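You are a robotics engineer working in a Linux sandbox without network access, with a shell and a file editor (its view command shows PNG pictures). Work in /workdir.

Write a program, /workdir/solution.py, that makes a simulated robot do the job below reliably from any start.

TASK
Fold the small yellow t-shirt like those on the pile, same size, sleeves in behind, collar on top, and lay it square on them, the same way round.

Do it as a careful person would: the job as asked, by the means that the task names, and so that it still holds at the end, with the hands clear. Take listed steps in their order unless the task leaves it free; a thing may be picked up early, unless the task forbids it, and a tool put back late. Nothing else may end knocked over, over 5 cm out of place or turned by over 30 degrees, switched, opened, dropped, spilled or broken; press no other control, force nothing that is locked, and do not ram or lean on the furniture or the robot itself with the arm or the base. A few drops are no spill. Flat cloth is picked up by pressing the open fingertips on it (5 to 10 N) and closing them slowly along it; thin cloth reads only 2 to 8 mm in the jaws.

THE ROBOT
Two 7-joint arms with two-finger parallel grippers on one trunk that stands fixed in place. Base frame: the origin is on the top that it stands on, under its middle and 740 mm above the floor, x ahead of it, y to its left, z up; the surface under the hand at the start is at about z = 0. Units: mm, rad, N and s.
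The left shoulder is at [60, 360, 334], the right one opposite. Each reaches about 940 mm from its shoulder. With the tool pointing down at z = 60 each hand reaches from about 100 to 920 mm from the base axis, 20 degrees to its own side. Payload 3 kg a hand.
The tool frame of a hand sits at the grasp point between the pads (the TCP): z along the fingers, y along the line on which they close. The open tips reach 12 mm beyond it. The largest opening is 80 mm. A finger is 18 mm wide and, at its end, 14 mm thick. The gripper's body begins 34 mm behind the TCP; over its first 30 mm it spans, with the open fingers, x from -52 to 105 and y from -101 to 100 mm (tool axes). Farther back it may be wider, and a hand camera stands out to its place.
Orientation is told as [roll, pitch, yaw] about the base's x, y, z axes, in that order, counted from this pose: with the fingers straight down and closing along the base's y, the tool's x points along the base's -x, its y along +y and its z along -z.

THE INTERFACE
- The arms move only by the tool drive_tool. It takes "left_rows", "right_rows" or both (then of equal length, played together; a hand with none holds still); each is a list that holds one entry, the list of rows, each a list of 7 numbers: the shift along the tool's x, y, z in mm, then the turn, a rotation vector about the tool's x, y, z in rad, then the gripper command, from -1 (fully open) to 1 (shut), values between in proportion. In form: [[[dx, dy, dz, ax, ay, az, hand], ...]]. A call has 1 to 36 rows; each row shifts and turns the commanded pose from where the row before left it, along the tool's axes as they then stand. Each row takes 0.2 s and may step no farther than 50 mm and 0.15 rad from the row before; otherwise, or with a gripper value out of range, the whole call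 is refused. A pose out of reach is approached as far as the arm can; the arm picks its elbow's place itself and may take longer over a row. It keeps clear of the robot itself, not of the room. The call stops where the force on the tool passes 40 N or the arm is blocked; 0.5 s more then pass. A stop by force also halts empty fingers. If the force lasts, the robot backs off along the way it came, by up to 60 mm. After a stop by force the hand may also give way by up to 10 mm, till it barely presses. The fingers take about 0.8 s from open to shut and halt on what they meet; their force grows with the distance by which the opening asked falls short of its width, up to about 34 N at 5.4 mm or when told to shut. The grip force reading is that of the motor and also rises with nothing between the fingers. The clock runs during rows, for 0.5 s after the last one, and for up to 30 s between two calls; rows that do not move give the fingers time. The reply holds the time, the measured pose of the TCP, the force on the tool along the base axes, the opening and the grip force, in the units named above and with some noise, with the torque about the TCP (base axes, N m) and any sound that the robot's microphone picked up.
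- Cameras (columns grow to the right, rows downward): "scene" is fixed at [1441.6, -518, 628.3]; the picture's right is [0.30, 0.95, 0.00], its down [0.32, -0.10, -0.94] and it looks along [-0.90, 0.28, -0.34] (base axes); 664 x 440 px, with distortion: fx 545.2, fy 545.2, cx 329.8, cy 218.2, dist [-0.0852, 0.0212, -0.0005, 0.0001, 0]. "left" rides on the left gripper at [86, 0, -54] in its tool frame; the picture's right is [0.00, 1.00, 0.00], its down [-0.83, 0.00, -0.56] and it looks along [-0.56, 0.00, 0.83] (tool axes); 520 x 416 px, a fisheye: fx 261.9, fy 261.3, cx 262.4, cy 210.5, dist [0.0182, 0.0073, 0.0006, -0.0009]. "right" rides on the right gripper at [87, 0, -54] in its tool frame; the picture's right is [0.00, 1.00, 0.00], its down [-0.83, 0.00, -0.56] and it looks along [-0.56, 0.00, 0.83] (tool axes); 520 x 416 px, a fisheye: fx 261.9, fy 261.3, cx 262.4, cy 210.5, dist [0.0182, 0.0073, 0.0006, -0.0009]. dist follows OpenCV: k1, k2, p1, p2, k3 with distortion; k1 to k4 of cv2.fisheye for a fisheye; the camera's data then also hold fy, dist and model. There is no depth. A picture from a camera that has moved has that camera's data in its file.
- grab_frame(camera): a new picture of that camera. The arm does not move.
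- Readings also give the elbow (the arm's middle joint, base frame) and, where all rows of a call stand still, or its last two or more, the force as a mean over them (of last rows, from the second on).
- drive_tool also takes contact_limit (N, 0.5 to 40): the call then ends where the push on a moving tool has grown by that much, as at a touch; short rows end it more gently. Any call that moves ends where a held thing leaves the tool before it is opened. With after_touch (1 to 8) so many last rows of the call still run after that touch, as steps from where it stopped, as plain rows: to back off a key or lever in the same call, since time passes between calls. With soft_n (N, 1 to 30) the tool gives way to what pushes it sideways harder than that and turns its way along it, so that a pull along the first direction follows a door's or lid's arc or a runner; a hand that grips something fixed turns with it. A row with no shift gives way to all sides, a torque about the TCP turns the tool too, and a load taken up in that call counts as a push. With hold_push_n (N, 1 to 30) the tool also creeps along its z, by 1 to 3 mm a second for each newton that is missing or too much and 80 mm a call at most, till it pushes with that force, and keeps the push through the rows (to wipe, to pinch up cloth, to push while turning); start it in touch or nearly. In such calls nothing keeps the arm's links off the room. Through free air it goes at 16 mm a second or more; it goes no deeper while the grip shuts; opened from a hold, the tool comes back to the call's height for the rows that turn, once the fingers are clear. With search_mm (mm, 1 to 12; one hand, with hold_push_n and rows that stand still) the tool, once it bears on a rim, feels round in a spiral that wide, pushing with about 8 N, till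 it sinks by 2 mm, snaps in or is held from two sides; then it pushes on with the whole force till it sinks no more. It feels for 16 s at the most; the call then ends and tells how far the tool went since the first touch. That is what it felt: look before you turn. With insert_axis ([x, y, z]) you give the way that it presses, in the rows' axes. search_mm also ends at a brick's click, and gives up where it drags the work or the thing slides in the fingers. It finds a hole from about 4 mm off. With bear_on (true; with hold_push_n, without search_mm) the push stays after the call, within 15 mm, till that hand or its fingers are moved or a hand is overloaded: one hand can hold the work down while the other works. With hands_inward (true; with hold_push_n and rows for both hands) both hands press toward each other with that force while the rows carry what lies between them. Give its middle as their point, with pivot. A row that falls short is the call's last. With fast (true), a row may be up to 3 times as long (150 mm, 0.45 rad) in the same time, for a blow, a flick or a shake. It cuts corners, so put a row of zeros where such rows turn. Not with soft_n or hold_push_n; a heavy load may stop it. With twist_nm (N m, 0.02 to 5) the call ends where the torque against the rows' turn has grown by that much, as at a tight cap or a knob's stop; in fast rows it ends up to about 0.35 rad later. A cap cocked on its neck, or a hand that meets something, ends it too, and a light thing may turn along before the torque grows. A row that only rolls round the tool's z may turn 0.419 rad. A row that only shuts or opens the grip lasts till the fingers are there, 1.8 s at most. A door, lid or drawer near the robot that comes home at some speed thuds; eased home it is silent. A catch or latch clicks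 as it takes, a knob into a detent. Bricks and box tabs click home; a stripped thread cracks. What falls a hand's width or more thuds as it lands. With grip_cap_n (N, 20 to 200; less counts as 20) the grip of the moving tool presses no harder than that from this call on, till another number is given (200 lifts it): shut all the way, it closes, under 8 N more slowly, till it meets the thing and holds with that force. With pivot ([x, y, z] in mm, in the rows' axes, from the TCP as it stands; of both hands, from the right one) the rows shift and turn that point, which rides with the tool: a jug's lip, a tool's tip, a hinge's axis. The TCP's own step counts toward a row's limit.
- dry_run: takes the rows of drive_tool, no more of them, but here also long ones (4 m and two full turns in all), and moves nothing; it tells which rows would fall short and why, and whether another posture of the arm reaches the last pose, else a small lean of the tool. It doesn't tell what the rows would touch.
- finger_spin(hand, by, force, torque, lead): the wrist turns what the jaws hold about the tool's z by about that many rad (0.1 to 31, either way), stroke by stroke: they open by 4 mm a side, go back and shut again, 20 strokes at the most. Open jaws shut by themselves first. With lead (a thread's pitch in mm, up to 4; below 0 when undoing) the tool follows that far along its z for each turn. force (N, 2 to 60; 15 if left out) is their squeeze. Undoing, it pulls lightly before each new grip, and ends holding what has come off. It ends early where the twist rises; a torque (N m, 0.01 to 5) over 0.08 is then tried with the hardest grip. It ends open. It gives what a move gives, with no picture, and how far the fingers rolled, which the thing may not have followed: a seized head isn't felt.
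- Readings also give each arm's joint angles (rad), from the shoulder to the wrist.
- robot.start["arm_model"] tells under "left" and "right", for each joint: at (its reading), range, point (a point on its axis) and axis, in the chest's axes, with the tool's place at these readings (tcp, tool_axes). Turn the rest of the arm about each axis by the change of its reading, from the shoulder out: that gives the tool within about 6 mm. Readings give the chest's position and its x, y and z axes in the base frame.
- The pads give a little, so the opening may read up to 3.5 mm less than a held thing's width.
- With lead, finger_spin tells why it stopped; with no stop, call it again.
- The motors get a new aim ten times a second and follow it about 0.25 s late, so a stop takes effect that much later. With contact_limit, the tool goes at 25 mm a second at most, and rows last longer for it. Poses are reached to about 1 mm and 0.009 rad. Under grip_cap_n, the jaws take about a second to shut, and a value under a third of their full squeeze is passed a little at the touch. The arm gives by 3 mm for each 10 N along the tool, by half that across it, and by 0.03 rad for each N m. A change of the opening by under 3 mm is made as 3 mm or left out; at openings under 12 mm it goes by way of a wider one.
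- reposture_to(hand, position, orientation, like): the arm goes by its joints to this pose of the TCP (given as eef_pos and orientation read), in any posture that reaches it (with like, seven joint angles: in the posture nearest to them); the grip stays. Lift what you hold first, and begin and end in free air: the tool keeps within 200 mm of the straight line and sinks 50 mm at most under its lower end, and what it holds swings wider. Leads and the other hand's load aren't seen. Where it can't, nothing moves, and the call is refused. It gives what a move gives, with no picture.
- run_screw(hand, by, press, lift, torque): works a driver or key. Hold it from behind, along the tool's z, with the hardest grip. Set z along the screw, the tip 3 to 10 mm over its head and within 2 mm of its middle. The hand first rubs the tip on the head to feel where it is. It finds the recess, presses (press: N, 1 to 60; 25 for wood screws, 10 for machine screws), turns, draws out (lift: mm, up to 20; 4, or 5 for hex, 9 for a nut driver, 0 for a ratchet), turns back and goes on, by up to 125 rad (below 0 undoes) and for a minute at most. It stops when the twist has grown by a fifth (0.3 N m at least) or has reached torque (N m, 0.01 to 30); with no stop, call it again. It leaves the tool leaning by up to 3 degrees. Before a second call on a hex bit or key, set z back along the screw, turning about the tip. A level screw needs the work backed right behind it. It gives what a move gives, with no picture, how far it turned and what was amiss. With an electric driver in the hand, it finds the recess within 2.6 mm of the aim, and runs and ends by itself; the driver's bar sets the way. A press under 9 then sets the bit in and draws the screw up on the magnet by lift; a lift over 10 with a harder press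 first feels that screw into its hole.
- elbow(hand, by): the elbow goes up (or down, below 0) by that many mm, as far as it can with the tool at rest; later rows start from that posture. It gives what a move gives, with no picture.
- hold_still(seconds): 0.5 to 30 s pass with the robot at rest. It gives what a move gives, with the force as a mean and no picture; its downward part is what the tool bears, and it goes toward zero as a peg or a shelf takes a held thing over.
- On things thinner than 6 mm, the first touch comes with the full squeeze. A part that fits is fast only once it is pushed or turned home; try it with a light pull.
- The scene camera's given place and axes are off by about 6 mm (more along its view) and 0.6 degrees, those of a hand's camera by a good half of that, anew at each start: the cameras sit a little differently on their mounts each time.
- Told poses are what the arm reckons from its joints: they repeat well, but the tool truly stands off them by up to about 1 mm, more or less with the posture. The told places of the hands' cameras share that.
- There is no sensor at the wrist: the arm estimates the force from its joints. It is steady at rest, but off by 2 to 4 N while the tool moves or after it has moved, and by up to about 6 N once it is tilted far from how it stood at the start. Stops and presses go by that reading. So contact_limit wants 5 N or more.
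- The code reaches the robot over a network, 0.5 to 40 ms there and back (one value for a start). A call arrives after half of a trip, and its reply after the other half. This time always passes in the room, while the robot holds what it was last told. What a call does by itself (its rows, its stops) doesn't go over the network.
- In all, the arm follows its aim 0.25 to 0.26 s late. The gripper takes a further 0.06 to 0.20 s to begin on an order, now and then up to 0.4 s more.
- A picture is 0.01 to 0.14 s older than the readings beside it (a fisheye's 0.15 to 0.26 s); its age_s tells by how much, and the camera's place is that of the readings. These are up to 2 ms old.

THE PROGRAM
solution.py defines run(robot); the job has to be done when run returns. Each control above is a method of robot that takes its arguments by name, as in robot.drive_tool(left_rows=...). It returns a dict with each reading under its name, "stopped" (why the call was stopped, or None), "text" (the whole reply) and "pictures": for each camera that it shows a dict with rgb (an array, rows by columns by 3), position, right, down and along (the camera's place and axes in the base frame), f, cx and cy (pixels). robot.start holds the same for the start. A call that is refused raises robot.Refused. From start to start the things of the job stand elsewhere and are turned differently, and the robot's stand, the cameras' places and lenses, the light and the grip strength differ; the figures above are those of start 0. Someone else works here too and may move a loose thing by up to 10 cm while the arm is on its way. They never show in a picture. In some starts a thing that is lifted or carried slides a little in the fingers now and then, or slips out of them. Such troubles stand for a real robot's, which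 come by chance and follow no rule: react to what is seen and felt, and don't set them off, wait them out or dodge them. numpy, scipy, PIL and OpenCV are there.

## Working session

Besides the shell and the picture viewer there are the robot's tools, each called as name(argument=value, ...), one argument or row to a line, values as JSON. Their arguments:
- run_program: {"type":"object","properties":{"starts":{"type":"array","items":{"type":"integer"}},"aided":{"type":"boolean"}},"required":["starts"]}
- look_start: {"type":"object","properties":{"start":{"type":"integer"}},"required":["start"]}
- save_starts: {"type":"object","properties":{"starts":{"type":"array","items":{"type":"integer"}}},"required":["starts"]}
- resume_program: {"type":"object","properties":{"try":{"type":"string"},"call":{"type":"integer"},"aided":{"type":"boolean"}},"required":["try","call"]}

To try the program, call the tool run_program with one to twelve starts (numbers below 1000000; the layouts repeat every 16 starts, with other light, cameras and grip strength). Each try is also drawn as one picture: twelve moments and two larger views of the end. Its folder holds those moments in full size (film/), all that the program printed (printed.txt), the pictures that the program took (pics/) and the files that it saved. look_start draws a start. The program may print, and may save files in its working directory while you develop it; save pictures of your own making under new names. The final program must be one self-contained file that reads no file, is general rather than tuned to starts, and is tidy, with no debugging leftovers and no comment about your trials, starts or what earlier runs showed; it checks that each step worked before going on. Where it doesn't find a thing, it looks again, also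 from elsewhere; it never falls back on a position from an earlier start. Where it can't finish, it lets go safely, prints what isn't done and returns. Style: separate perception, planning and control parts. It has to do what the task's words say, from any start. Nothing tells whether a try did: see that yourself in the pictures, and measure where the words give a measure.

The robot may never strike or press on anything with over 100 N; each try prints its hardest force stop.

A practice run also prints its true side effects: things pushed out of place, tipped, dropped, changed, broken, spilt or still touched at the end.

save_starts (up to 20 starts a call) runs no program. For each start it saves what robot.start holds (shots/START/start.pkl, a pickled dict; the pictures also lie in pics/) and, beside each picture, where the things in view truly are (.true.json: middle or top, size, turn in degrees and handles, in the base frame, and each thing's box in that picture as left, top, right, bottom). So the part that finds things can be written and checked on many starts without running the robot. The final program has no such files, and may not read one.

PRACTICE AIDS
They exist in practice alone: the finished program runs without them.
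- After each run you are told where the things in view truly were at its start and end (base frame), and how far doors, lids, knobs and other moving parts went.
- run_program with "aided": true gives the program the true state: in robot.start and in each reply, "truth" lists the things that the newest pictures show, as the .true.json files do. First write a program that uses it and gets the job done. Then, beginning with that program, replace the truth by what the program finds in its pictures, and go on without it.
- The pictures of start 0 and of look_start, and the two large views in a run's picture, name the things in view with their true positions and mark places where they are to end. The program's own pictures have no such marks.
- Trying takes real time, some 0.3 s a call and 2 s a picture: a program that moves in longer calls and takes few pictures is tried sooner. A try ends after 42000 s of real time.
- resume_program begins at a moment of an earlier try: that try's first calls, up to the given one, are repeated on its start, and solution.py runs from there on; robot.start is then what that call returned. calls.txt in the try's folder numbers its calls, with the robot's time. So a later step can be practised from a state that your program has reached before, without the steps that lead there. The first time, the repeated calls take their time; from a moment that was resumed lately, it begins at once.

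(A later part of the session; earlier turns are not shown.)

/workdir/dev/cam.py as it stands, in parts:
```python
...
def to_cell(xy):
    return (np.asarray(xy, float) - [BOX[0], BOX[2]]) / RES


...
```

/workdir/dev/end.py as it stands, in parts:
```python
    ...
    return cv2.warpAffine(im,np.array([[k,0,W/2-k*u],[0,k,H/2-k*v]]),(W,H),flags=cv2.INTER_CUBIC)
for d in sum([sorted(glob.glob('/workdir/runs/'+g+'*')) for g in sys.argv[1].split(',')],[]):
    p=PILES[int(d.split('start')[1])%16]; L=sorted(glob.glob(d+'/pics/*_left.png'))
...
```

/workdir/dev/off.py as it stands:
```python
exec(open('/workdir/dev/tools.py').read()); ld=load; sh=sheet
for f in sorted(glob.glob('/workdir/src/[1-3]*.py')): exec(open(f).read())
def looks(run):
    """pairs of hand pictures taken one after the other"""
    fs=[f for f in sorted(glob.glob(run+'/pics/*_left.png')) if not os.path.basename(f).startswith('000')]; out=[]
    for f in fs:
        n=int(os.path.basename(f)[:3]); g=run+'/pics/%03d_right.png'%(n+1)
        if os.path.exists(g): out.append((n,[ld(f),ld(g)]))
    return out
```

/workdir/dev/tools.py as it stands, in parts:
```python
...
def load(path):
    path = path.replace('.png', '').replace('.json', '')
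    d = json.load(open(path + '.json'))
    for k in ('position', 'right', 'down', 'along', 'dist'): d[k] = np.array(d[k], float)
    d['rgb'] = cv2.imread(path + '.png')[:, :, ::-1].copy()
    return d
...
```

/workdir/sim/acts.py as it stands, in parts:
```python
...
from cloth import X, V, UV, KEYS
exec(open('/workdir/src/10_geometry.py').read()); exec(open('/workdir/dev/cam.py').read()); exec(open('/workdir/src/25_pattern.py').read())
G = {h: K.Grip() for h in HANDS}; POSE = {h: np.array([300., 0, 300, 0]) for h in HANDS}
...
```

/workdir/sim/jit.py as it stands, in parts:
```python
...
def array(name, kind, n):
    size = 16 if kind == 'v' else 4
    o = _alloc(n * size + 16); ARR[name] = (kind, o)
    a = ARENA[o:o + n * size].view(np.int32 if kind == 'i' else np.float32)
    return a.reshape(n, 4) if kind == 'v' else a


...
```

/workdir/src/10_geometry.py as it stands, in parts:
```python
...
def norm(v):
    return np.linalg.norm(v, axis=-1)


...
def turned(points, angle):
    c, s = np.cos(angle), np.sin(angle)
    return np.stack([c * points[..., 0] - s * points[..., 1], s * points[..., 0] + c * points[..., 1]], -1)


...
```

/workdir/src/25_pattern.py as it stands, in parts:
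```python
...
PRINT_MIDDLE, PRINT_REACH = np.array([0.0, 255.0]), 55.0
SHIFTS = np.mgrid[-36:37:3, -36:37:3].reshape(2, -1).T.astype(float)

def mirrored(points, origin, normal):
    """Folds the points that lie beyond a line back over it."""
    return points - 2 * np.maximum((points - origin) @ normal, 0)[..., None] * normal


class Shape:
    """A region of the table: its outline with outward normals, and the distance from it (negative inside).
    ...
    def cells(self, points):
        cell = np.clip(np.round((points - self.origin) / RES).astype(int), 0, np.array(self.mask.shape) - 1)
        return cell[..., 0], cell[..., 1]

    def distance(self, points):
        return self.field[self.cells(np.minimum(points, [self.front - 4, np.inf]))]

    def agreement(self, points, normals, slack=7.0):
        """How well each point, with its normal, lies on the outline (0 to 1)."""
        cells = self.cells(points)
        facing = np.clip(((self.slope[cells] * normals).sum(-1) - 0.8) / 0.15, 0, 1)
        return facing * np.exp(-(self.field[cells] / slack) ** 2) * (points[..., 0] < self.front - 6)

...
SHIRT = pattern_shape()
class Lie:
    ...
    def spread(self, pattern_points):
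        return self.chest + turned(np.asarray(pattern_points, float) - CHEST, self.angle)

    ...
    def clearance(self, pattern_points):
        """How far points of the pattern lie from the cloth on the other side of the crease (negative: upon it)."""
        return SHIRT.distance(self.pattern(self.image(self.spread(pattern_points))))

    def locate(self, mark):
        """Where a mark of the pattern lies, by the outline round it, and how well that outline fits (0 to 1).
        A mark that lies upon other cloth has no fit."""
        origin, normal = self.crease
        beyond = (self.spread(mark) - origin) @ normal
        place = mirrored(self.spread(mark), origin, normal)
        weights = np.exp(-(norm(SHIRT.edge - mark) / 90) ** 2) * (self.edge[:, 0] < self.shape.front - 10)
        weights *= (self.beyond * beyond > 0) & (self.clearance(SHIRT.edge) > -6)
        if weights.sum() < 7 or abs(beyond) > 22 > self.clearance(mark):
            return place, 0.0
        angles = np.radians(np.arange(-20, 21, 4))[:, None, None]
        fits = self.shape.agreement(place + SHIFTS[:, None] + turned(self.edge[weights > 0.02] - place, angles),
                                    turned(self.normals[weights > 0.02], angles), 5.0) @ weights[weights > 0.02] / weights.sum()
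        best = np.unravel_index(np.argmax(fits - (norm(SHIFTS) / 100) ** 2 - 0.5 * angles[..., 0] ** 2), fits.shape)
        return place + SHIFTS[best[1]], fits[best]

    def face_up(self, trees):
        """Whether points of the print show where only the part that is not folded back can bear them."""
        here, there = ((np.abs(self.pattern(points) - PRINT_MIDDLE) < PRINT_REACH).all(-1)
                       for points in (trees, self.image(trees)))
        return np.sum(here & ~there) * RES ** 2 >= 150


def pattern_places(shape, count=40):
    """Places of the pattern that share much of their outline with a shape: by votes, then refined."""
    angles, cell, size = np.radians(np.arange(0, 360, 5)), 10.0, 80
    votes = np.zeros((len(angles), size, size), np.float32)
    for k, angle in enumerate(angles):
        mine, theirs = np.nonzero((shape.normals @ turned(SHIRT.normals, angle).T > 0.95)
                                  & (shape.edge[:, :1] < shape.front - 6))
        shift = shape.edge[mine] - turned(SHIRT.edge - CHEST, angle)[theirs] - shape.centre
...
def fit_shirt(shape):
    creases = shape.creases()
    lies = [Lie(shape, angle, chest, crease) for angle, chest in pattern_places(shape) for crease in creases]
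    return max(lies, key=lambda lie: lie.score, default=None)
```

View /workdir/tmp/a.png

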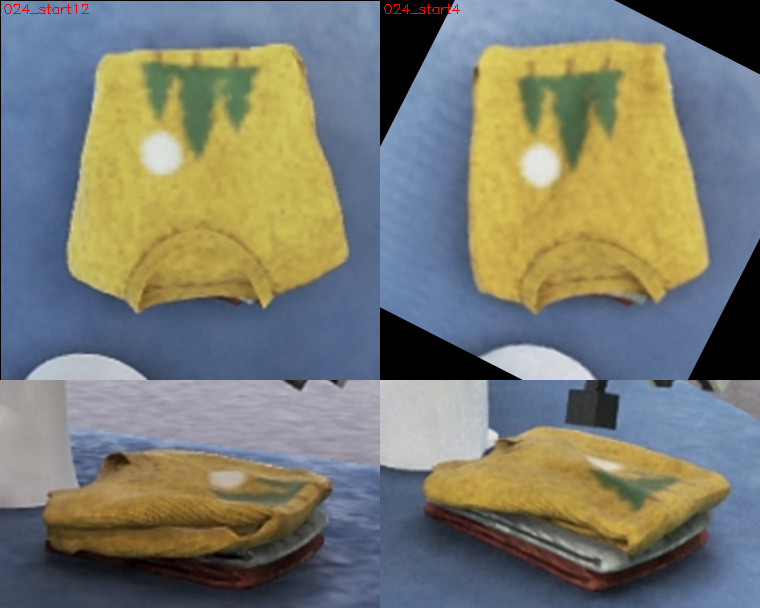

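```bash
cd /workdir && python3 - <<'E'
s=open('src/25_pattern.py').read()
i=s.index('    def locate(self'); j=s.index('    def face_up')
s=s[:i]+'''    def locate(self, mark):
        """Where a mark of the pattern lies, by the outline round it, and how well that outline fits (0 to 1)
        in the direction where it fits worst. A mark that lies upon other cloth has no fit."""
        origin, normal = self.crease
        beyond = (self.spread(mark) - origin) @ normal
        place = mirrored(self.spread(mark), origin, normal)
        weights = np.exp(-(norm(SHIRT.edge - mark) / 90) ** 2)
        near = ((weights > 0.02) & ((self.beyond > 0) == (beyond > BY_CREASE)) & (self.clearance(SHIRT.edge) > -6)
                & (self.edge[:, 0] < self.shape.front - 10))
        if weights[near].sum() < 7 or abs(beyond) > BY_CREASE > self.clearance(mark):
            return place, 0.0
        weights, normals = weights[near] / weights[near].sum(), self.normals[near]
        angles = np.radians(np.arange(-20, 21, 4))[:, None, None]
        shares = weights * self.shape.agreement(place + SHIFTS[:, None] + turned(self.edge[near] - place, angles),
                                                turned(normals, angles), 6.0)
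        ratings = shares.sum(-1) - (norm(SHIFTS) / 100) ** 2 - 0.5 * angles[..., 0] ** 2
        best = np.unravel_index(np.argmax(ratings), ratings.shape)
        found, sought = (normals.T * w @ normals + 0.01 * np.eye(2) for w in (shares[best], weights))
        place = place + SHIFTS[best[1]]
        lack = max(self.shape.distance(place) + 11, 0)
        fit = np.linalg.eigvals(np.linalg.solve(sought, found)).real.min()
        return place - lack * self.shape.slope[self.shape.cells(place)] * (place[0] < self.shape.front - 15), fit * (lack < 25)

    def draped(self, a, b):
        """Whether folded-back cloth lies across the line between two marks, so that it would stay hanging on it."""
        line = np.linspace(a, b, 12)
        beyond = (self.spread(line) - self.crease[0]) @ self.crease[1]
        return np.any((beyond < -BY_CREASE) & (self.clearance(line) < -10))

'''+s[j:]
s=s.replace('''SHIFTS = ''','''BY_CREASE = 24.0            # this near a crease, both layers can be pinched as one
SHIFTS = ''')
open('src/25_pattern.py','w').write(s)
E
cat > dev/masks.py <<'E'
exec(open('/workdir/dev/off.py').read())
def masks(spec):
    for d in sum([sorted(glob.glob('/workdir/runs/'+g+'*')) for g in spec.split(',')],[]):
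        for f in sorted(glob.glob(d+'/m*.npz')):
            z=np.load(f); n=f[-6:-4]; v=glob.glob(d+'/v'+n+'_*')[0]
            yield d.split('/')[-1].replace('_start',':')+' '+n, v.split('_')[2].split('.')[0], Shape(z['mask'],float(z['front'])), z['trees'], cv2.imread(v)
def tile(S,im,k=1.0,W=280):
    c=int(np.clip(to_cell(S.centre)[1],W//2,im.shape[1]-W//2)); t=cv2.resize(im[65:290,c-W//2:c+W//2],None,fx=k,fy=k,interpolation=cv2.INTER_AREA)
    return t, lambda p: tuple(int(v) for v in ((to_cell(p)+.5-[65,c-W//2])*k)[::-1])
def save(ims,cols):
    ims=ims+[ims[0]*0]*(-len(ims)%cols); cv2.imwrite('/workdir/tmp/a.png',np.vstack([np.hstack(ims[k:k+cols]) for k in range(0,len(ims),cols)]))
E
cat > tmp/t.py <<'E'
exec(open('/workdir/dev/masks.py').read())
ims=[]
for name,kind,S,trees,im in masks('024'):
    L=fit_shirt(S)
    if L.score<80 or kind in('U','end'): continue
    t,px=tile(S,im,.72)
    for m,c in (((128,18),(0,0,255)),((118,372),(255,255,255)),((200,310),(0,120,0))):
        for s in (1,-1):
            p,f=L.locate(np.array(m)*[s,1])
            if f>0: cv2.circle(t,px(p),2,c,-1); cv2.putText(t,'%d'%(f*100),px(p+[-8,-25]),0,.45,c,2)
    cv2.putText(t,name[4:]+' %d'%L.score,(3,157),0,.4,(0,0,0),1); ims.append(t)
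save(ims,7)
E
time python3 tmp/t.py
```

```text
real	0m8.009s
user	0m7.738s
sys	0m0.341s
```

View /workdir/tmp/a.png

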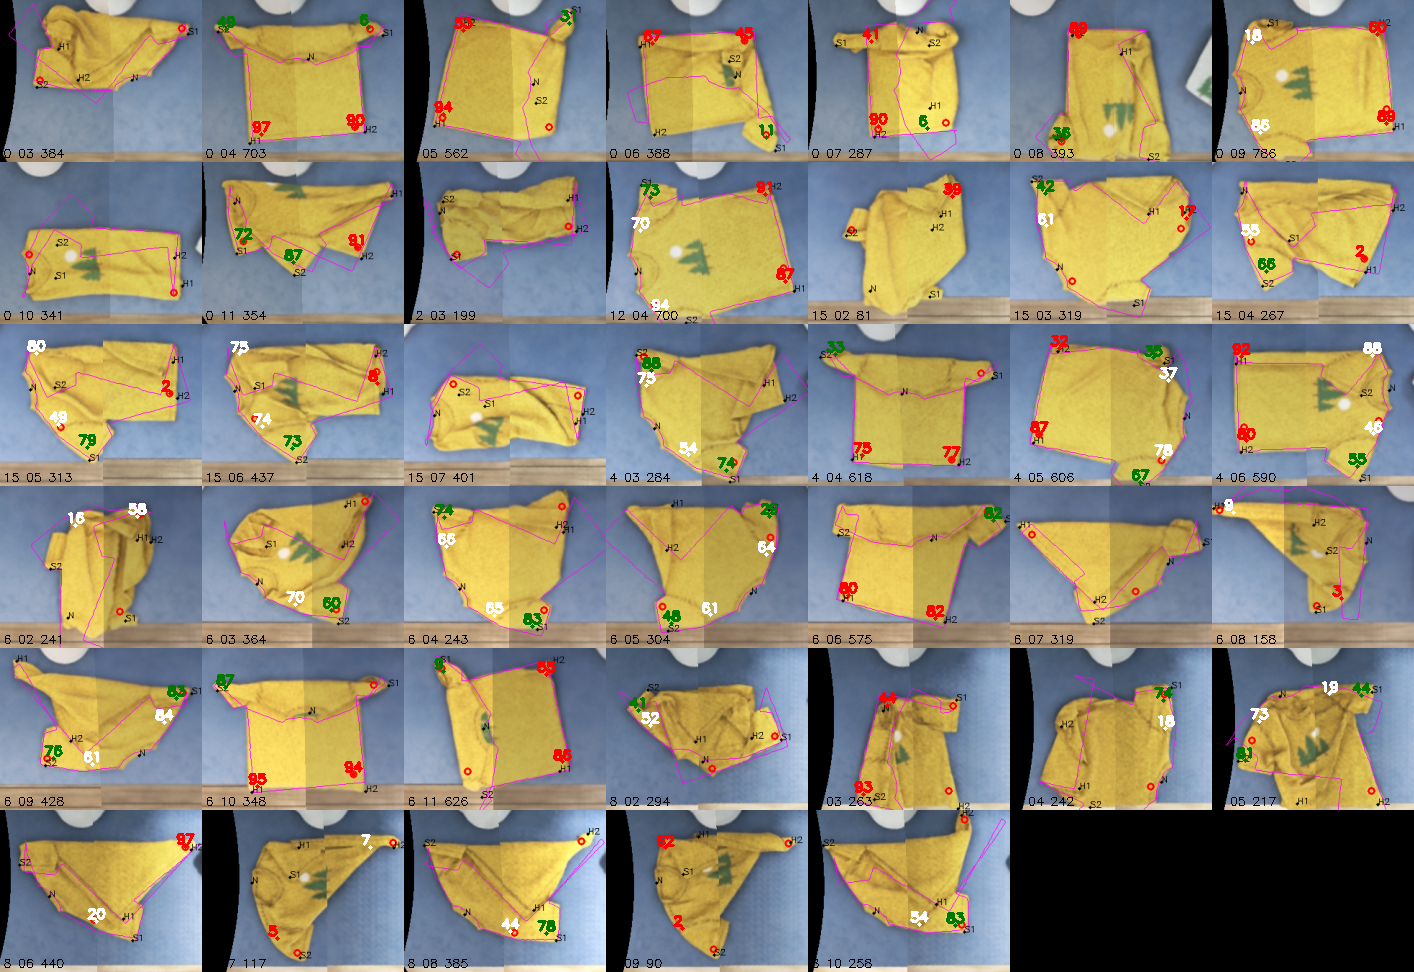

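```bash
cd /workdir && wc -l src/*.py dev/*.py && cat src/10_geometry.py src/20_vision.py
```

```text
    66 src/10_geometry.py
    68 src/20_vision.py
    25 src/22_table.py
   186 src/25_pattern.py
   117 src/27_pile.py
    49 src/28_sighting.py
    97 src/30_planning.py
   107 src/32_ways.py
   142 src/35_kinematics.py
   112 src/40_control.py
   155 src/45_handling.py
   143 src/50_task.py
   122 dev/base.py
     4 dev/build.py
    86 dev/cam.py
    22 dev/coll.py
   104 dev/dbg.py
   104 dev/dbg_old.py
    19 dev/e1.py
    39 dev/e10.py
    73 dev/e11.py
   128 dev/e12.py
    63 dev/e13.py
    93 dev/e14.py
    76 dev/e15.py
    96 dev/e16.py
    14 dev/e17.py
    26 dev/e2.py
     7 dev/e3.py
    20 dev/e4.py
    61 dev/e5.py
    28 dev/e6.py
    41 dev/e7.py
    24 dev/e8.py
    30 dev/e9.py
    19 dev/end.py
    59 dev/fake.py
    11 dev/fitreal.py
    40 dev/iksim.py
    30 dev/kin.py
    65 dev/lib7.py
    11 dev/masks.py
     9 dev/off.py
    10 dev/pics.py
    16 dev/q.py
    11 dev/sc.py
    28 dev/tools.py
    12 dev/v2.py
    25 dev/views.py
    77 dev/watch.py
     7 dev/x1.py
  2977 total
from collections import namedtuple
from itertools import permutations, product

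import numpy as np
import cv2
from scipy import ndimage
from scipy.spatial.transform import Rotation

HANDS = ("left", "right")
OTHER = {"left": "right", "right": "left"}
SIDE = {"left": 1, "right": -1}
SHOULDER = {"left": np.array([60.0, 360.0, 334.0]), "right": np.array([60.0, -360.0, 334.0])}
DOWN = np.diag([-1.0, 1.0, -1.0])


class Trouble(Exception):
    """A step did not go as planned."""


# ---------------------------------------------------------------- geometry

def norm(v):
    return np.linalg.norm(v, axis=-1)


def unit(v):
    v = np.asarray(v, float)
    return v / np.maximum(norm(v), 1e-9)[..., None]


def perp(v):
    return np.array([-v[1], v[0]])


def cross2(a, b):
    return a[..., 0] * b[..., 1] - a[..., 1] * b[..., 0]


def turned(points, angle):
    c, s = np.cos(angle), np.sin(angle)
    return np.stack([c * points[..., 0] - s * points[..., 1], s * points[..., 0] + c * points[..., 1]], -1)


def heading(angle):
    return np.array([np.cos(angle), np.sin(angle)])


def angle_of(v):
    return np.arctan2(v[1], v[0])


def wrap(angle, period=2 * np.pi):
    return (angle + period / 2) % period - period / 2


def at(xy, z):
    return np.array([xy[0], xy[1], z], float)


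def rpy(roll=0.0, pitch=0.0, yaw=0.0):
    return Rotation.from_euler("xyz", [roll, pitch, yaw]).as_matrix() @ DOWN


def turn_between(a, b):
    """Rotation vector, in the axes of frame a, that leads to frame b."""
    return Rotation.from_matrix(a.T @ b).as_rotvec()


# ---------------------------------------------------------------- perception: pictures

BOX, RES = (-40, 660, -900, 800), 2.0      # the part of the room that is mapped (x from, to; y from, to), mm a cell
GRID = np.stack(np.meshgrid(np.arange(*BOX[:2], RES), np.arange(*BOX[2:], RES), indexing="ij"), -1)
LENS_LIMIT = 1.04           # rad from the axis of a hand's camera
FINGERS_FROM = 0.22         # rad below that axis


def project(picture, points):
    """Pixels of points in the picture of a hand's camera, and whether the points are in free view."""
    ray = points - picture["position"]
    x, y, z = (ray @ np.asarray(picture[axis]) for axis in ("right", "down", "along"))
    radius = np.maximum(np.hypot(x, y), 1e-9)
    angle = np.arctan2(radius, z)
    scale = angle * np.polyval([*picture["dist"][::-1], 1], angle ** 2) / radius
    column, row = x * scale * picture["f"] + picture["cx"], y * scale * picture["fy"] + picture["cy"]
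    free = (angle < LENS_LIMIT) & (y * scale < FINGERS_FROM) & (row > 1)
    return column, row, free & (column > 1) & (column < picture["rgb"].shape[1] - 2)


def largest(mask):
    labels, count = ndimage.label(mask)
    return labels == 1 + np.argmax(np.bincount(labels.ravel())[1:]) if count else mask


def contrast(a, b):
    return (a - b) / (a + b + 8)


class View:
    """Pictures laid onto a level plane. Each cell has the colour of the camera that looks most steeply at it."""

    def __init__(self, pictures, height=4.0):
        self.pictures = pictures
        points = np.dstack([GRID, np.full(GRID.shape[:2], height)])
        colours, self.free, steep = [], [], []
        for picture in pictures:
            column, row, free = project(picture, points)
            colour = cv2.remap(picture["rgb"], column.astype(np.float32), row.astype(np.float32), cv2.INTER_LINEAR)
            colours.append(cv2.GaussianBlur(colour.astype(np.float32), (0, 0), 0.7))
            self.free.append(free)
            steep.append(free * unit(picture["position"] - points)[..., 2])
        self.colours, self.free = np.array(colours), np.array(self.free)
        self.seen = self.free.any(0)
        self.rgb = np.take_along_axis(self.colours, np.argmax(steep, 0)[None, ..., None], 0)[0] * self.seen[..., None]

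    def agreed(self, masks):
        """The cells that belong to a mask in every picture that shows them."""
        return (masks | ~self.free).all(0) & self.seen

    def shirt(self, table):
        """The cells that the yellow shirt covers, its print included."""
        red, green, blue = np.moveaxis(self.colours, -1, 0)
        warm, leaf = contrast(green, blue), contrast(green, red)
        inside = table.holds(GRID, -6)
        core = largest(ndimage.binary_opening(self.agreed((warm > 0.2) & (leaf < 0.03) & (leaf > -0.22)) & inside))
        if core.sum() * RES ** 2 < 6000:
            return None
        away = ndimage.distance_transform_edt(~core) * RES
        rim = ((warm > 0.13) & (away <= 4)) | ((warm > 0.05) & (leaf > 0.03) & (away < 50))
        return ndimage.binary_fill_holes(largest(core | (self.agreed(rim) & inside)))

    def print_mask(self):
        """The cells that show the green print of a shirt."""
        red, green, blue = np.moveaxis(self.rgb, -1, 0)
        return ndimage.binary_opening((contrast(green, red) > 0.05) & (contrast(green, blue) > 0.05))
```

```bash
cd /workdir && cat src/22_table.py src/25_pattern.py
```

```text
class Table:
    """The top that the robot stands on: its front edge and its two ends."""

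    def __init__(self, front, right, left):
        self.front, self.right, self.left = front, right, left

    def holds(self, points, margin=0.0):
        x, y = points[..., 0], points[..., 1]
        return (x < self.front - margin) & (y > self.right + margin) & (y < self.left - margin)


def find_table(view):
    red, _, blue = np.moveaxis(view.rgb, -1, 0)
    tint = contrast(blue, red)
    near = view.seen & (GRID[..., 0] > 150) & (GRID[..., 0] < 400) & (np.abs(GRID[..., 1]) < 450)
    top = largest(ndimage.binary_opening(tint > 0.35 * np.median(tint[near]), iterations=2))
    columns = top.any(0) & view.seen[GRID[:, 0, 0] > 550].any(0)
    if columns.sum() * RES < 400:
        return None
    fronts = np.where(top, GRID[..., 0], -np.inf).max(0)[columns]
    front = np.percentile(fronts, 60)
    across = GRID[0, :, 1][top[(GRID[:, 0, 0] > 200) & (GRID[:, 0, 0] < front)].sum(0) > 10]
    return Table(front, across.min(), across.max())


# ---------------------------------------------------------------- perception: the shirt's pattern

HALF_PATTERN = np.array([(0, 0), (155, 0), (152, 244), (188, 236), (239, 306), (148, 380), (62, 411), (51, 420),
                         (32, 408), (0, 403)], float)       # across from the middle line, up from the hem
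PATTERN = np.vstack([HALF_PATTERN, HALF_PATTERN[-2:0:-1] * [-1, 1]])
CHEST = np.array([0.0, 220.0])
PRINT_MIDDLE, PRINT_REACH = np.array([0.0, 255.0]), 55.0
BY_CREASE = 24.0            # this near a crease, both layers can be pinched as one
SHIFTS = np.mgrid[-36:37:3, -36:37:3].reshape(2, -1).T.astype(float)


def mirrored(points, origin, normal):
    """Folds the points that lie beyond a line back over it."""
    return points - 2 * np.maximum((points - origin) @ normal, 0)[..., None] * normal


class Shape:
    """A region of the table: its outline with outward normals, and the distance from it (negative inside).
    Beyond x = front the region may go on unseen."""

    def __init__(self, mask, front=np.inf, origin=None, step=7.0):
        self.mask, self.front = mask, front
        self.origin = np.array([BOX[0], BOX[2]], float) if origin is None else origin
        ring = max(cv2.findContours(mask.astype(np.uint8), cv2.RETR_EXTERNAL, cv2.CHAIN_APPROX_NONE)[0], key=len)
        ring = ndimage.gaussian_filter1d(ring[:, 0, ::-1] * RES + self.origin, 1.0, axis=0, mode="wrap")
        if cross2(ring, np.roll(ring, -1, 0)).sum() < 0:
            ring = ring[::-1]
        run = np.r_[0, np.cumsum(norm(np.roll(ring, -1, 0) - ring))]
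        along = np.linspace(0, run[-1], max(int(run[-1] / step), 8), endpoint=False)
        self.edge = np.column_stack([np.interp(along, run[:-1], ring[:, k]) for k in (0, 1)])
        self.normals = turned(unit(np.roll(self.edge, -1, 0) - np.roll(self.edge, 1, 0)), -np.pi / 2)
        self.step = step
        outside, inside = (cv2.distanceTransform(m.astype(np.uint8), cv2.DIST_L2, 5) for m in (~mask, mask))
        self.field = RES * np.where(mask, 0.5 - inside, outside - 0.5)
        self.slope = unit(np.dstack(np.gradient(cv2.GaussianBlur(self.field, (0, 0), 2.0))))
        self.points = np.argwhere(mask) * RES + self.origin
        self.sparse = np.argwhere(mask[::7, ::7]) * 7 * RES + self.origin
        self.area = len(self.points) * RES ** 2
        self.centre = self.points.mean(0)

    def cells(self, points):
        cell = np.clip(np.round((points - self.origin) / RES).astype(int), 0, np.array(self.mask.shape) - 1)
        return cell[..., 0], cell[..., 1]

    def distance(self, points):
        return self.field[self.cells(np.minimum(points, [self.front - 4, np.inf]))]

    def agreement(self, points, normals, slack=7.0):
        """How well each point, with its normal, lies on the outline (0 to 1)."""
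        cells = self.cells(points)
        facing = np.clip(((self.slope[cells] * normals).sum(-1) - 0.8) / 0.15, 0, 1)
        return facing * np.exp(-(self.field[cells] / slack) ** 2) * (points[..., 0] < self.front - 6)

    def inward(self, point, reach=45.0):
        return unit(self.points[norm(self.points - point) < reach].mean(0) - point)

    def sharpness(self, reach=40.0):
        """For each point of the outline: 0 where it runs straight, towards 1 at a tip."""
        covered = (norm(self.edge[:, None] - self.points[::3]) < reach).sum(1) * 3 * RES ** 2
        return 1 - covered / (np.pi * reach ** 2 / 2)

    def creases(self, count=3):
        """The longest straight stretches of the hull, as (point, outward normal)."""
        hull = cv2.approxPolyDP(cv2.convexHull(self.edge.astype(np.float32)), 14, True)[:, 0].astype(float)
        sides = np.roll(hull, -1, 0) - hull
        lines = []
        for k in np.argsort(-norm(sides) * (hull[:, 0] + sides[:, 0] / 2 < self.front - 10))[:count]:
            normal = unit(perp(sides[k]))
            normal *= np.sign(normal @ (hull[k] + sides[k] / 2 - self.centre))
            share = (self.edge - hull[k]) @ sides[k] / (sides[k] @ sides[k])
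            depth = ((self.edge - hull[k]) @ normal)[(share > 0.1) & (share < 0.9) & (self.normals @ normal > 0.5)]
            lines.append((hull[k] + normal * (4 + (np.median(depth) if len(depth) else 0)), normal))
        return lines


def pattern_shape():
    origin = np.array([-400.0, -180.0])
    mask = np.zeros((400, 400), np.uint8)
    cv2.fillPoly(mask, [np.round((PATTERN - origin)[:, ::-1] / RES * 8).astype(np.int32)], 1, shift=3)
    return Shape(mask > 0, origin=origin)


SHIRT = pattern_shape()


class Lie:
    """How the shirt lies: the place of its pattern, and the line along which a part is folded back."""

    def __init__(self, shape, angle, chest, crease):
        self.shape, self.angle, self.chest, self.crease = shape, angle, chest, crease
        origin, normal = crease
        spread, normals = self.spread(SHIRT.edge), turned(SHIRT.normals, angle)
        self.beyond = (spread - origin) @ normal
        flap = self.beyond > 0
        self.edge = mirrored(spread, origin, normal)
        self.normals = normals - 2 * (flap * (normals @ normal))[:, None] * normal
        self.seen = shape.agreement(self.edge, self.normals, np.where(flap, 12.0, 7.0)) * (np.abs(self.beyond) > 12)
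        body = self.spread(SHIRT.sparse)
        self.flap_share = np.mean((body - origin) @ normal > 0)
        self.missing = np.clip((shape.distance(mirrored(body, origin, normal)) - 4) / 12, 0, 1).mean()
        extra = np.minimum(SHIRT.distance(self.pattern(shape.sparse)), SHIRT.distance(self.pattern(self.image(shape.sparse))))
        self.extra = np.clip((extra - 4) / 12, 0, 1).sum() / len(SHIRT.sparse)
        self.score = SHIRT.step * (self.seen * np.where(flap, 0.4, 1.0)).sum() - 1500 * self.missing - 5000 * self.extra

    def spread(self, pattern_points):
        return self.chest + turned(np.asarray(pattern_points, float) - CHEST, self.angle)

    def pattern(self, points):
        return CHEST + turned(points - self.chest, -self.angle)

    def image(self, points):
        origin, normal = self.crease
        return points - 2 * ((points - origin) @ normal)[..., None] * normal

    def clearance(self, pattern_points):
        """How far points of the pattern lie from the cloth on the other side of the crease (negative: upon it)."""
        return SHIRT.distance(self.pattern(self.image(self.spread(pattern_points))))

    def locate(self, mark):
        """Where a mark of the pattern lies, by the outline round it, and how well that outline fits (0 to 1)
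        in the direction where it fits worst. A mark that lies upon other cloth has no fit."""
        origin, normal = self.crease
        beyond = (self.spread(mark) - origin) @ normal
        place = mirrored(self.spread(mark), origin, normal)
        weights = np.exp(-(norm(SHIRT.edge - mark) / 90) ** 2)
        near = ((weights > 0.02) & ((self.beyond > 0) == (beyond > BY_CREASE)) & (self.clearance(SHIRT.edge) > -6)
                & (self.edge[:, 0] < self.shape.front - 10))
        if weights[near].sum() < 7 or abs(beyond) > BY_CREASE > self.clearance(mark):
            return place, 0.0
        weights, normals = weights[near] / weights[near].sum(), self.normals[near]
        angles = np.radians(np.arange(-20, 21, 4))[:, None, None]
        shares = weights * self.shape.agreement(place + SHIFTS[:, None] + turned(self.edge[near] - place, angles),
                                                turned(normals, angles), 6.0)
        ratings = shares.sum(-1) - (norm(SHIFTS) / 100) ** 2 - 0.5 * angles[..., 0] ** 2
        best = np.unravel_index(np.argmax(ratings), ratings.shape)
        found, sought = (normals.T * w @ normals + 0.01 * np.eye(2) for w in (shares[best], weights))
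        place = place + SHIFTS[best[1]]
        lack = max(self.shape.distance(place) + 11, 0)
        fit = np.linalg.eigvals(np.linalg.solve(sought, found)).real.min()
        return place - lack * self.shape.slope[self.shape.cells(place)] * (place[0] < self.shape.front - 15), fit * (lack < 25)

    def draped(self, a, b):
        """Whether folded-back cloth lies across the line between two marks, so that it would stay hanging on it."""
        line = np.linspace(a, b, 12)
        beyond = (self.spread(line) - self.crease[0]) @ self.crease[1]
        return np.any((beyond < -BY_CREASE) & (self.clearance(line) < -10))

    def face_up(self, trees):
        """Whether points of the print show where only the part that is not folded back can bear them."""
        here, there = ((np.abs(self.pattern(points) - PRINT_MIDDLE) < PRINT_REACH).all(-1)
                       for points in (trees, self.image(trees)))
        return np.sum(here & ~there) * RES ** 2 >= 150


def pattern_places(shape, count=40):
    """Places of the pattern that share much of their outline with a shape: by votes, then refined."""
    angles, cell, size = np.radians(np.arange(0, 360, 5)), 10.0, 80
    votes = np.zeros((len(angles), size, size), np.float32)
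    for k, angle in enumerate(angles):
        mine, theirs = np.nonzero((shape.normals @ turned(SHIRT.normals, angle).T > 0.95)
                                  & (shape.edge[:, :1] < shape.front - 6))
        shift = shape.edge[mine] - turned(SHIRT.edge - CHEST, angle)[theirs] - shape.centre
        index = np.clip(np.round(shift / cell).astype(int) + size // 2, 0, size - 1)
        votes[k] = np.bincount(index[:, 0] * size + index[:, 1], minlength=size * size).reshape(size, size)
    votes = ndimage.gaussian_filter(votes, (0.4, 0.7, 0.7), mode="wrap")
    peaks = np.argwhere((votes == ndimage.maximum_filter(votes, 3, mode="wrap")) & (votes > 2))
    peaks = peaks[np.argsort(-votes[tuple(peaks.T)])[:3 * count]]
    angle, chest = angles[peaks[:, 0]], shape.centre + (peaks[:, 1:] - size // 2) * cell
    for slack in (14.0, 12.0, 9.0, 7.0, 7.0):
        arm, normals = turned(SHIRT.edge - CHEST, angle[:, None]), turned(SHIRT.normals, angle[:, None])
        weight = shape.agreement(chest[:, None] + arm, normals, slack)
        rows = np.dstack([normals, cross2(arm, normals) / 200])
        step = np.linalg.solve(np.einsum("nk,nki,nkj->nij", weight, rows, rows) + 0.3 * np.eye(3),
                               -np.einsum("nk,nki->ni", weight * shape.distance(chest[:, None] + arm), rows)[..., None])
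        chest, angle = chest + step[:, :2, 0], angle + step[:, 2, 0] / 200
    covered = (shape.distance(chest[:, None] + turned(SHIRT.sparse - CHEST, angle[:, None])) < 4).mean(1)
    best = np.argsort(-(SHIRT.step * weight.sum(1) + 1000 * covered))[:count]
    return zip(angle[best], chest[best])


def fit_shirt(shape):
    creases = shape.creases()
    lies = [Lie(shape, angle, chest, crease) for angle, chest in pattern_places(shape) for crease in creases]
    return max(lies, key=lambda lie: lie.score, default=None)
```

```bash
cd /workdir && cat src/27_pile.py src/28_sighting.py src/30_planning.py
```

```text
# ---------------------------------------------------------------- perception: folded shirts

RIM_DROP = 12.0             # a folded shirt is widest this far below its top
EDGE_ROOM = 24.0            # a pinch keeps this far from the table's edge


class Folded:
    """The outline of a folded shirt. Its axes run from the collar to the other end, and across."""

    def __init__(self, shape, downward, trees, top=0.0):
        self.shape, self.trees, self.top, self.centre = shape, trees, top, shape.centre
        turn = np.radians(cv2.minAreaRect(shape.edge.astype(np.float32))[2])
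        self.angle = angle_of(downward) + wrap(turn - angle_of(downward), np.pi / 2)
        for _ in range(2):
            along, right, left = self.sides()
            self.angle += np.polyfit(along, (right + left) / 2, 1)[0]
        outline = self.local(shape.edge)
        self.length, self.width = np.ptp(outline, axis=0)
        self.centre = self.place(*(outline.min(0) + outline.max(0)) / 2)
        self.fill = shape.area / (self.length * self.width)

    def place(self, along, across=0.0):
        return self.centre + turned(np.array([along, across]), self.angle)

    def local(self, points):
        return turned(points - self.centre, -self.angle)

    def sides(self, count=12):
        """Stations along the axis, short of both ends, and how far the cloth reaches to each side there."""
        along, across = self.local(self.shape.points).T
        stations = np.percentile(along, np.linspace(14, 88, count))
        bands = [across[np.abs(along - station) < 5] for station in stations]
        return stations, np.array([band.min() for band in bands]), np.array([band.max() for band in bands])

    def bulge(self):
        """How far the cloth sticks out beyond the usual run of its sides."""
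        _, right, left = self.sides()
        return self.width / 2 - min(-np.median(right), np.median(left))

    def collar_offset(self):
        """How far to the side of the axis the notch of the collar lies."""
        along, across = self.local(self.shape.points).T
        stations = np.arange(-66.0, 67.0, 3.0)
        tops = np.array([-along[np.abs(across - station) < 2].min(initial=0) for station in stations])
        offsets = np.arange(-45.0, 46.0)
        rests = tops[:, None] - np.interp(np.abs(stations[:, None] - offsets), *HALF_PATTERN[:4:-1].T)
        return offsets[np.argmin(np.polyfit(stations, rests, 1, full=True)[1])]

    def distance(self, points):
        return (np.abs(self.local(points)) - [self.length / 2, self.width / 2]).max(-1)


def shirt_around(trees, view, free):
    """The region that has the colour of the cloth round a print."""
    away = ndimage.distance_transform_edt(~trees) * RES
    rings = [free & (away > near) & (away < far) for near, far in ((4, 16), (130, 220))]
    if min(ring.sum() for ring in rings) < 200:
        return None
    cloth, ground = (np.median(view.rgb[ring], 0) for ring in rings)
    alike = ndimage.binary_closing(trees | free & (norm(view.rgb - cloth) < 0.5 * norm(cloth - ground)), iterations=3)
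    labels = ndimage.label(ndimage.binary_opening(alike, iterations=2) | trees)[0]
    shape = Shape(ndimage.binary_fill_holes(labels == labels[trees][0]))
    return shape if shape.area > 20000 and view.seen[shape.field < 5].all() else None


def find_pile(picture, table, top):
    """The pile's top shirt, if its top is at the given height."""
    view, eye = View([picture], top - RIM_DROP), picture["position"]
    behind = eye[:2] + (GRID - eye[:2]) * eye[2] / (eye[2] - top)
    free = view.seen & table.holds(behind, 6) & (GRID[..., 0] > 40) & (contrast(view.rgb[..., 0], view.rgb[..., 2]) < 0.2)
    labels = ndimage.label(ndimage.binary_closing(view.print_mask() & free, iterations=3))[0]
    for label in np.flatnonzero(np.bincount(labels.ravel()) * RES ** 2 > 1200)[1:]:
        shape, trees = shirt_around(labels == label, view, free), GRID[labels == label]
        pile = shape and Folded(shape, trees.mean(0) - shape.centre, trees, top)
        if pile and pile.fill > 0.8 and 1.05 < pile.length / pile.width < 1.45:
            return pile
    return None


def pile_has_moved(pictures, pile):
    """Whether pictures that show the place of the pile's print all miss it there."""
    cells, shares = pile.shape.cells(pile.trees), []
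    for view in (View([picture], pile.top) for picture in pictures):
        clear = view.seen[cells] & (contrast(view.rgb[cells][:, 0], view.rgb[cells][:, 2]) < 0.2)
        if clear.mean() > 0.8:
            shares.append(view.print_mask()[cells][clear].mean())
    return max(shares, default=1.0) < 0.35


class Room:
    """What is known of the table and the pile."""

    def __init__(self):
        self.table = self.pile = None

    def ground(self, points):
        """The height that the hands have to stay above."""
        height = np.zeros(points.shape[:-1])
        if self.table:
            height -= 2 * np.maximum(points[..., 0] - self.table.front - 15, 0)
        if self.pile:
            height = np.maximum(height, self.pile.top - 2 * np.maximum(self.pile.distance(points) - 10, 0))
        return height

    def floor(self, point):
        return self.pile.top if self.pile.distance(point) < 0 else 0.0

    def firm(self, point):
        """Whether both open fingertips find the same firm ground round a point."""
        return self.table.holds(point, EDGE_ROOM) and not -12 < self.pile.distance(point) < 45

    def free_to(self, near):
        """How far to the left the table is free of the pile, from x = near to its front edge."""
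        outline = self.pile.shape.edge
        return (outline[:, 1] + np.maximum(near - outline[:, 0], 0)).min()


# ---------------------------------------------------------------- perception: the state of the work

class Sighting:
    """The yellow shirt as a view shows it."""

    def __init__(self, view, mask, table):
        self.view, self.shape = view, Shape(mask, table.front)
        self.trees = GRID[view.print_mask() & mask]
        self.whole = view.seen[self.shape.field < 6].all()

    def folded(self, print_end):
        """Its outline as a folded shirt whose print lies nearer the collar (-1) or nearer the other end (1)."""
        if len(self.trees) * RES ** 2 < 1200:
            return None
        return Folded(self.shape, print_end * (self.trees.mean(0) - self.shape.centre), self.trees)


def sight_shirt(pictures, table, height):
    view = View(pictures, height)
    mask = view.shirt(table)
    return None if mask is None else Sighting(view, mask, table)


def strip_flaws(strip):
    """Measures of the shirt with both sides folded in; each should stay under 1."""
    if not strip:
        return {"the front is not on top": np.inf}
    _, right, left = strip.sides()
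    return {"its length is off": abs(strip.length - 412) / 28,
            "its width is off": abs(np.median(left - right) - 175) / 16,
            "it tapers": np.ptp(left - right) / 24,
            "cloth sticks out": strip.bulge() / 11,
            "the print is off the middle": abs(strip.local(strip.trees.mean(0))[1]) / 15,
            "the collar is off the middle": abs(strip.collar_offset()) / 15}


def final_flaws(shirt, pile):
    """Measures of the shirt on the pile; each should stay under 1."""
    if not shirt:
        return {"the front is not on top": np.inf}
    outline, size = pile.local(shirt.shape.edge), np.array([pile.length, pile.width])
    return {"it is turned against the pile": abs(wrap(shirt.angle - pile.angle)) / 0.12,
            "its size is off": np.abs(np.ptp(outline, axis=0) - size).max() / 24,
            "its edges are off": np.abs(np.abs([outline.min(0), outline.max(0)]) - size / 2).max() / 21,
            "cloth sticks out": shirt.bulge() / 14,
            "it is not square": (1 - shirt.fill) / 0.16,
            "the collar is off the middle": abs(shirt.collar_offset()) / 22}


# ---------------------------------------------------------------- planning: where to take hold

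INSET = 20.0                # how far inside the outline a pinch is set
FRESH = 70.0                # a new hold differs from the last one by this much
HEM_MARKS = {(128, 18): 0.0, (108, 16): 0.3, (135, 50): 1.0}            # places in the pattern, and what they cost
SHOULDER_MARKS = {(128, 368): 0.0, (108, 376): 0.3, (200, 310): 1.5}
FOLD_MARKS = ((87, 15), (91, 383))
CARRY_INSET = 30.0


class Grasp:
    """A point for each hand, and the span at which the cloth between them is taut, if that is known."""

    def __init__(self, left, right, taut=None):
        self.points, self.taut = {"left": left, "right": right}, taut
        self.centre, self.span = (left + right) / 2, norm(left - right)
        self.angle = np.pi / 2 + wrap(angle_of(left - right) - np.pi / 2)

    def distance(self, other):
        """How far its newest point lies from the points of another grasp."""
        if not other:
            return np.inf
        return max(min(norm(mine - theirs) for theirs in other.points.values()) for mine in self.points.values())


def corners(shape):
    """Places to pinch at the tips of an outline, with the sharpness of each."""
    sharpness = shape.sharpness()
    rank = sharpness.copy()
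    rank[cv2.convexHull(shape.edge.astype(np.float32), returnPoints=False)[:, 0]] += 0.1
    tips, places = [], []
    for i in np.argsort(-rank):
        if rank[i] > 0.14 and all(norm(shape.edge[i] - shape.edge[j]) > 40 for j in tips):
            tips.append(i)
    limit = shape.front - EDGE_ROOM - 6
    for i in tips:
        point = shape.edge[i] + INSET * shape.inward(shape.edge[i])
        if point[0] <= limit:
            places.append((point, sharpness[i]))
        else:
            rim = shape.edge[np.argmin(norm(shape.edge - point) + 1e4 * (shape.edge[:, 0] > limit))]
            places.append((np.minimum(rim + INSET * shape.inward(rim), [limit, np.inf]), 0.0))
    return places


def opening_grasps(shape, last, chance):
    """Grasps at two tips of a heap, the most promising first: far apart, with all the cloth to one side.
    chance() gives what is added to each rating."""
    places, rated = corners(shape), []
    for (left, sharp_left), (right, sharp_right) in permutations(places, 2):
        grasp = Grasp(left, right)
        if grasp.span >= 110:
            along, across = turned(shape.sparse - grasp.centre, -grasp.angle).T
            side = np.sign(across.mean())
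            beyond = np.mean(side * across < -18)
            over = max(-along.min() - grasp.span / 2, 0) + max(along.max() - grasp.span / 2, 0)
            rated.append((min(grasp.span, 380) / 300 - 3 * beyond - over / 400 + 0.5 * min(sharp_left, sharp_right)
                          + min(grasp.distance(last), 200) / 300 + (0.1 + 0.2 * side) * np.sin(grasp.angle) + chance(), grasp))
    return [grasp for _, grasp in sorted(rated, key=lambda entry: -entry[0])]


def lengthwise_grasps(lie, hem, shoulder, fit):
    """Grasps at a mark on the hem and one on the shoulder, for either side and either hand on the hem.
    Each comes with whether the face that is up will hang towards the robot, and with what it costs."""
    for side in (1, -1):
        marks = np.array([hem, shoulder], float) * [side, 1]
        places, fits = zip(*map(lie.locate, marks))
        length, span = norm(marks[0] - marks[1]), norm(places[0] - places[1])
        if min(fits) >= fit and span < length + 30:
            for left, right in ((0, 1), (1, 0)):
                grasp = Grasp(places[left], places[right], max(length, span) if span > length - 35 else None)
                inward = (CHEST - marks[0]) @ perp(marks[left] - marks[right]) > 0
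                yield grasp, inward, 0.4 * left + 0.3 * abs(grasp.angle - np.pi / 2)


def spreading_grasps(lie, face_up):
    """Grasps along one side of the shirt; first those after which it will lie face up."""
    rated = [(cost + HEM_MARKS[hem] + SHOULDER_MARKS[shoulder] + (inward == face_up), grasp)
             for hem, shoulder in product(HEM_MARKS, SHOULDER_MARKS)
             for grasp, inward, cost in lengthwise_grasps(lie, hem, shoulder, 0.4)]
    return [grasp for _, grasp in sorted(rated, key=lambda entry: entry[0])]


def folding_grasps(lie):
    """Grasps at the ends of a fold line of the shirt that lies face up."""
    rated = [(cost, grasp) for grasp, inward, cost in lengthwise_grasps(lie, *FOLD_MARKS, 0.5) if inward and grasp.taut]
    return [grasp for _, grasp in sorted(rated, key=lambda entry: entry[0])]


def carrying_grasp(strip, pile):
    """The grasp across the strip where it is to be folded in half, through both of its flaps."""
    along = max(pile.length - strip.length / 2, 5)
    stations, right, left = strip.sides()
    return Grasp(strip.place(along, np.interp(along, stations, left) - CARRY_INSET),
                 strip.place(along, np.interp(along, stations, right) + CARRY_INSET))
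```

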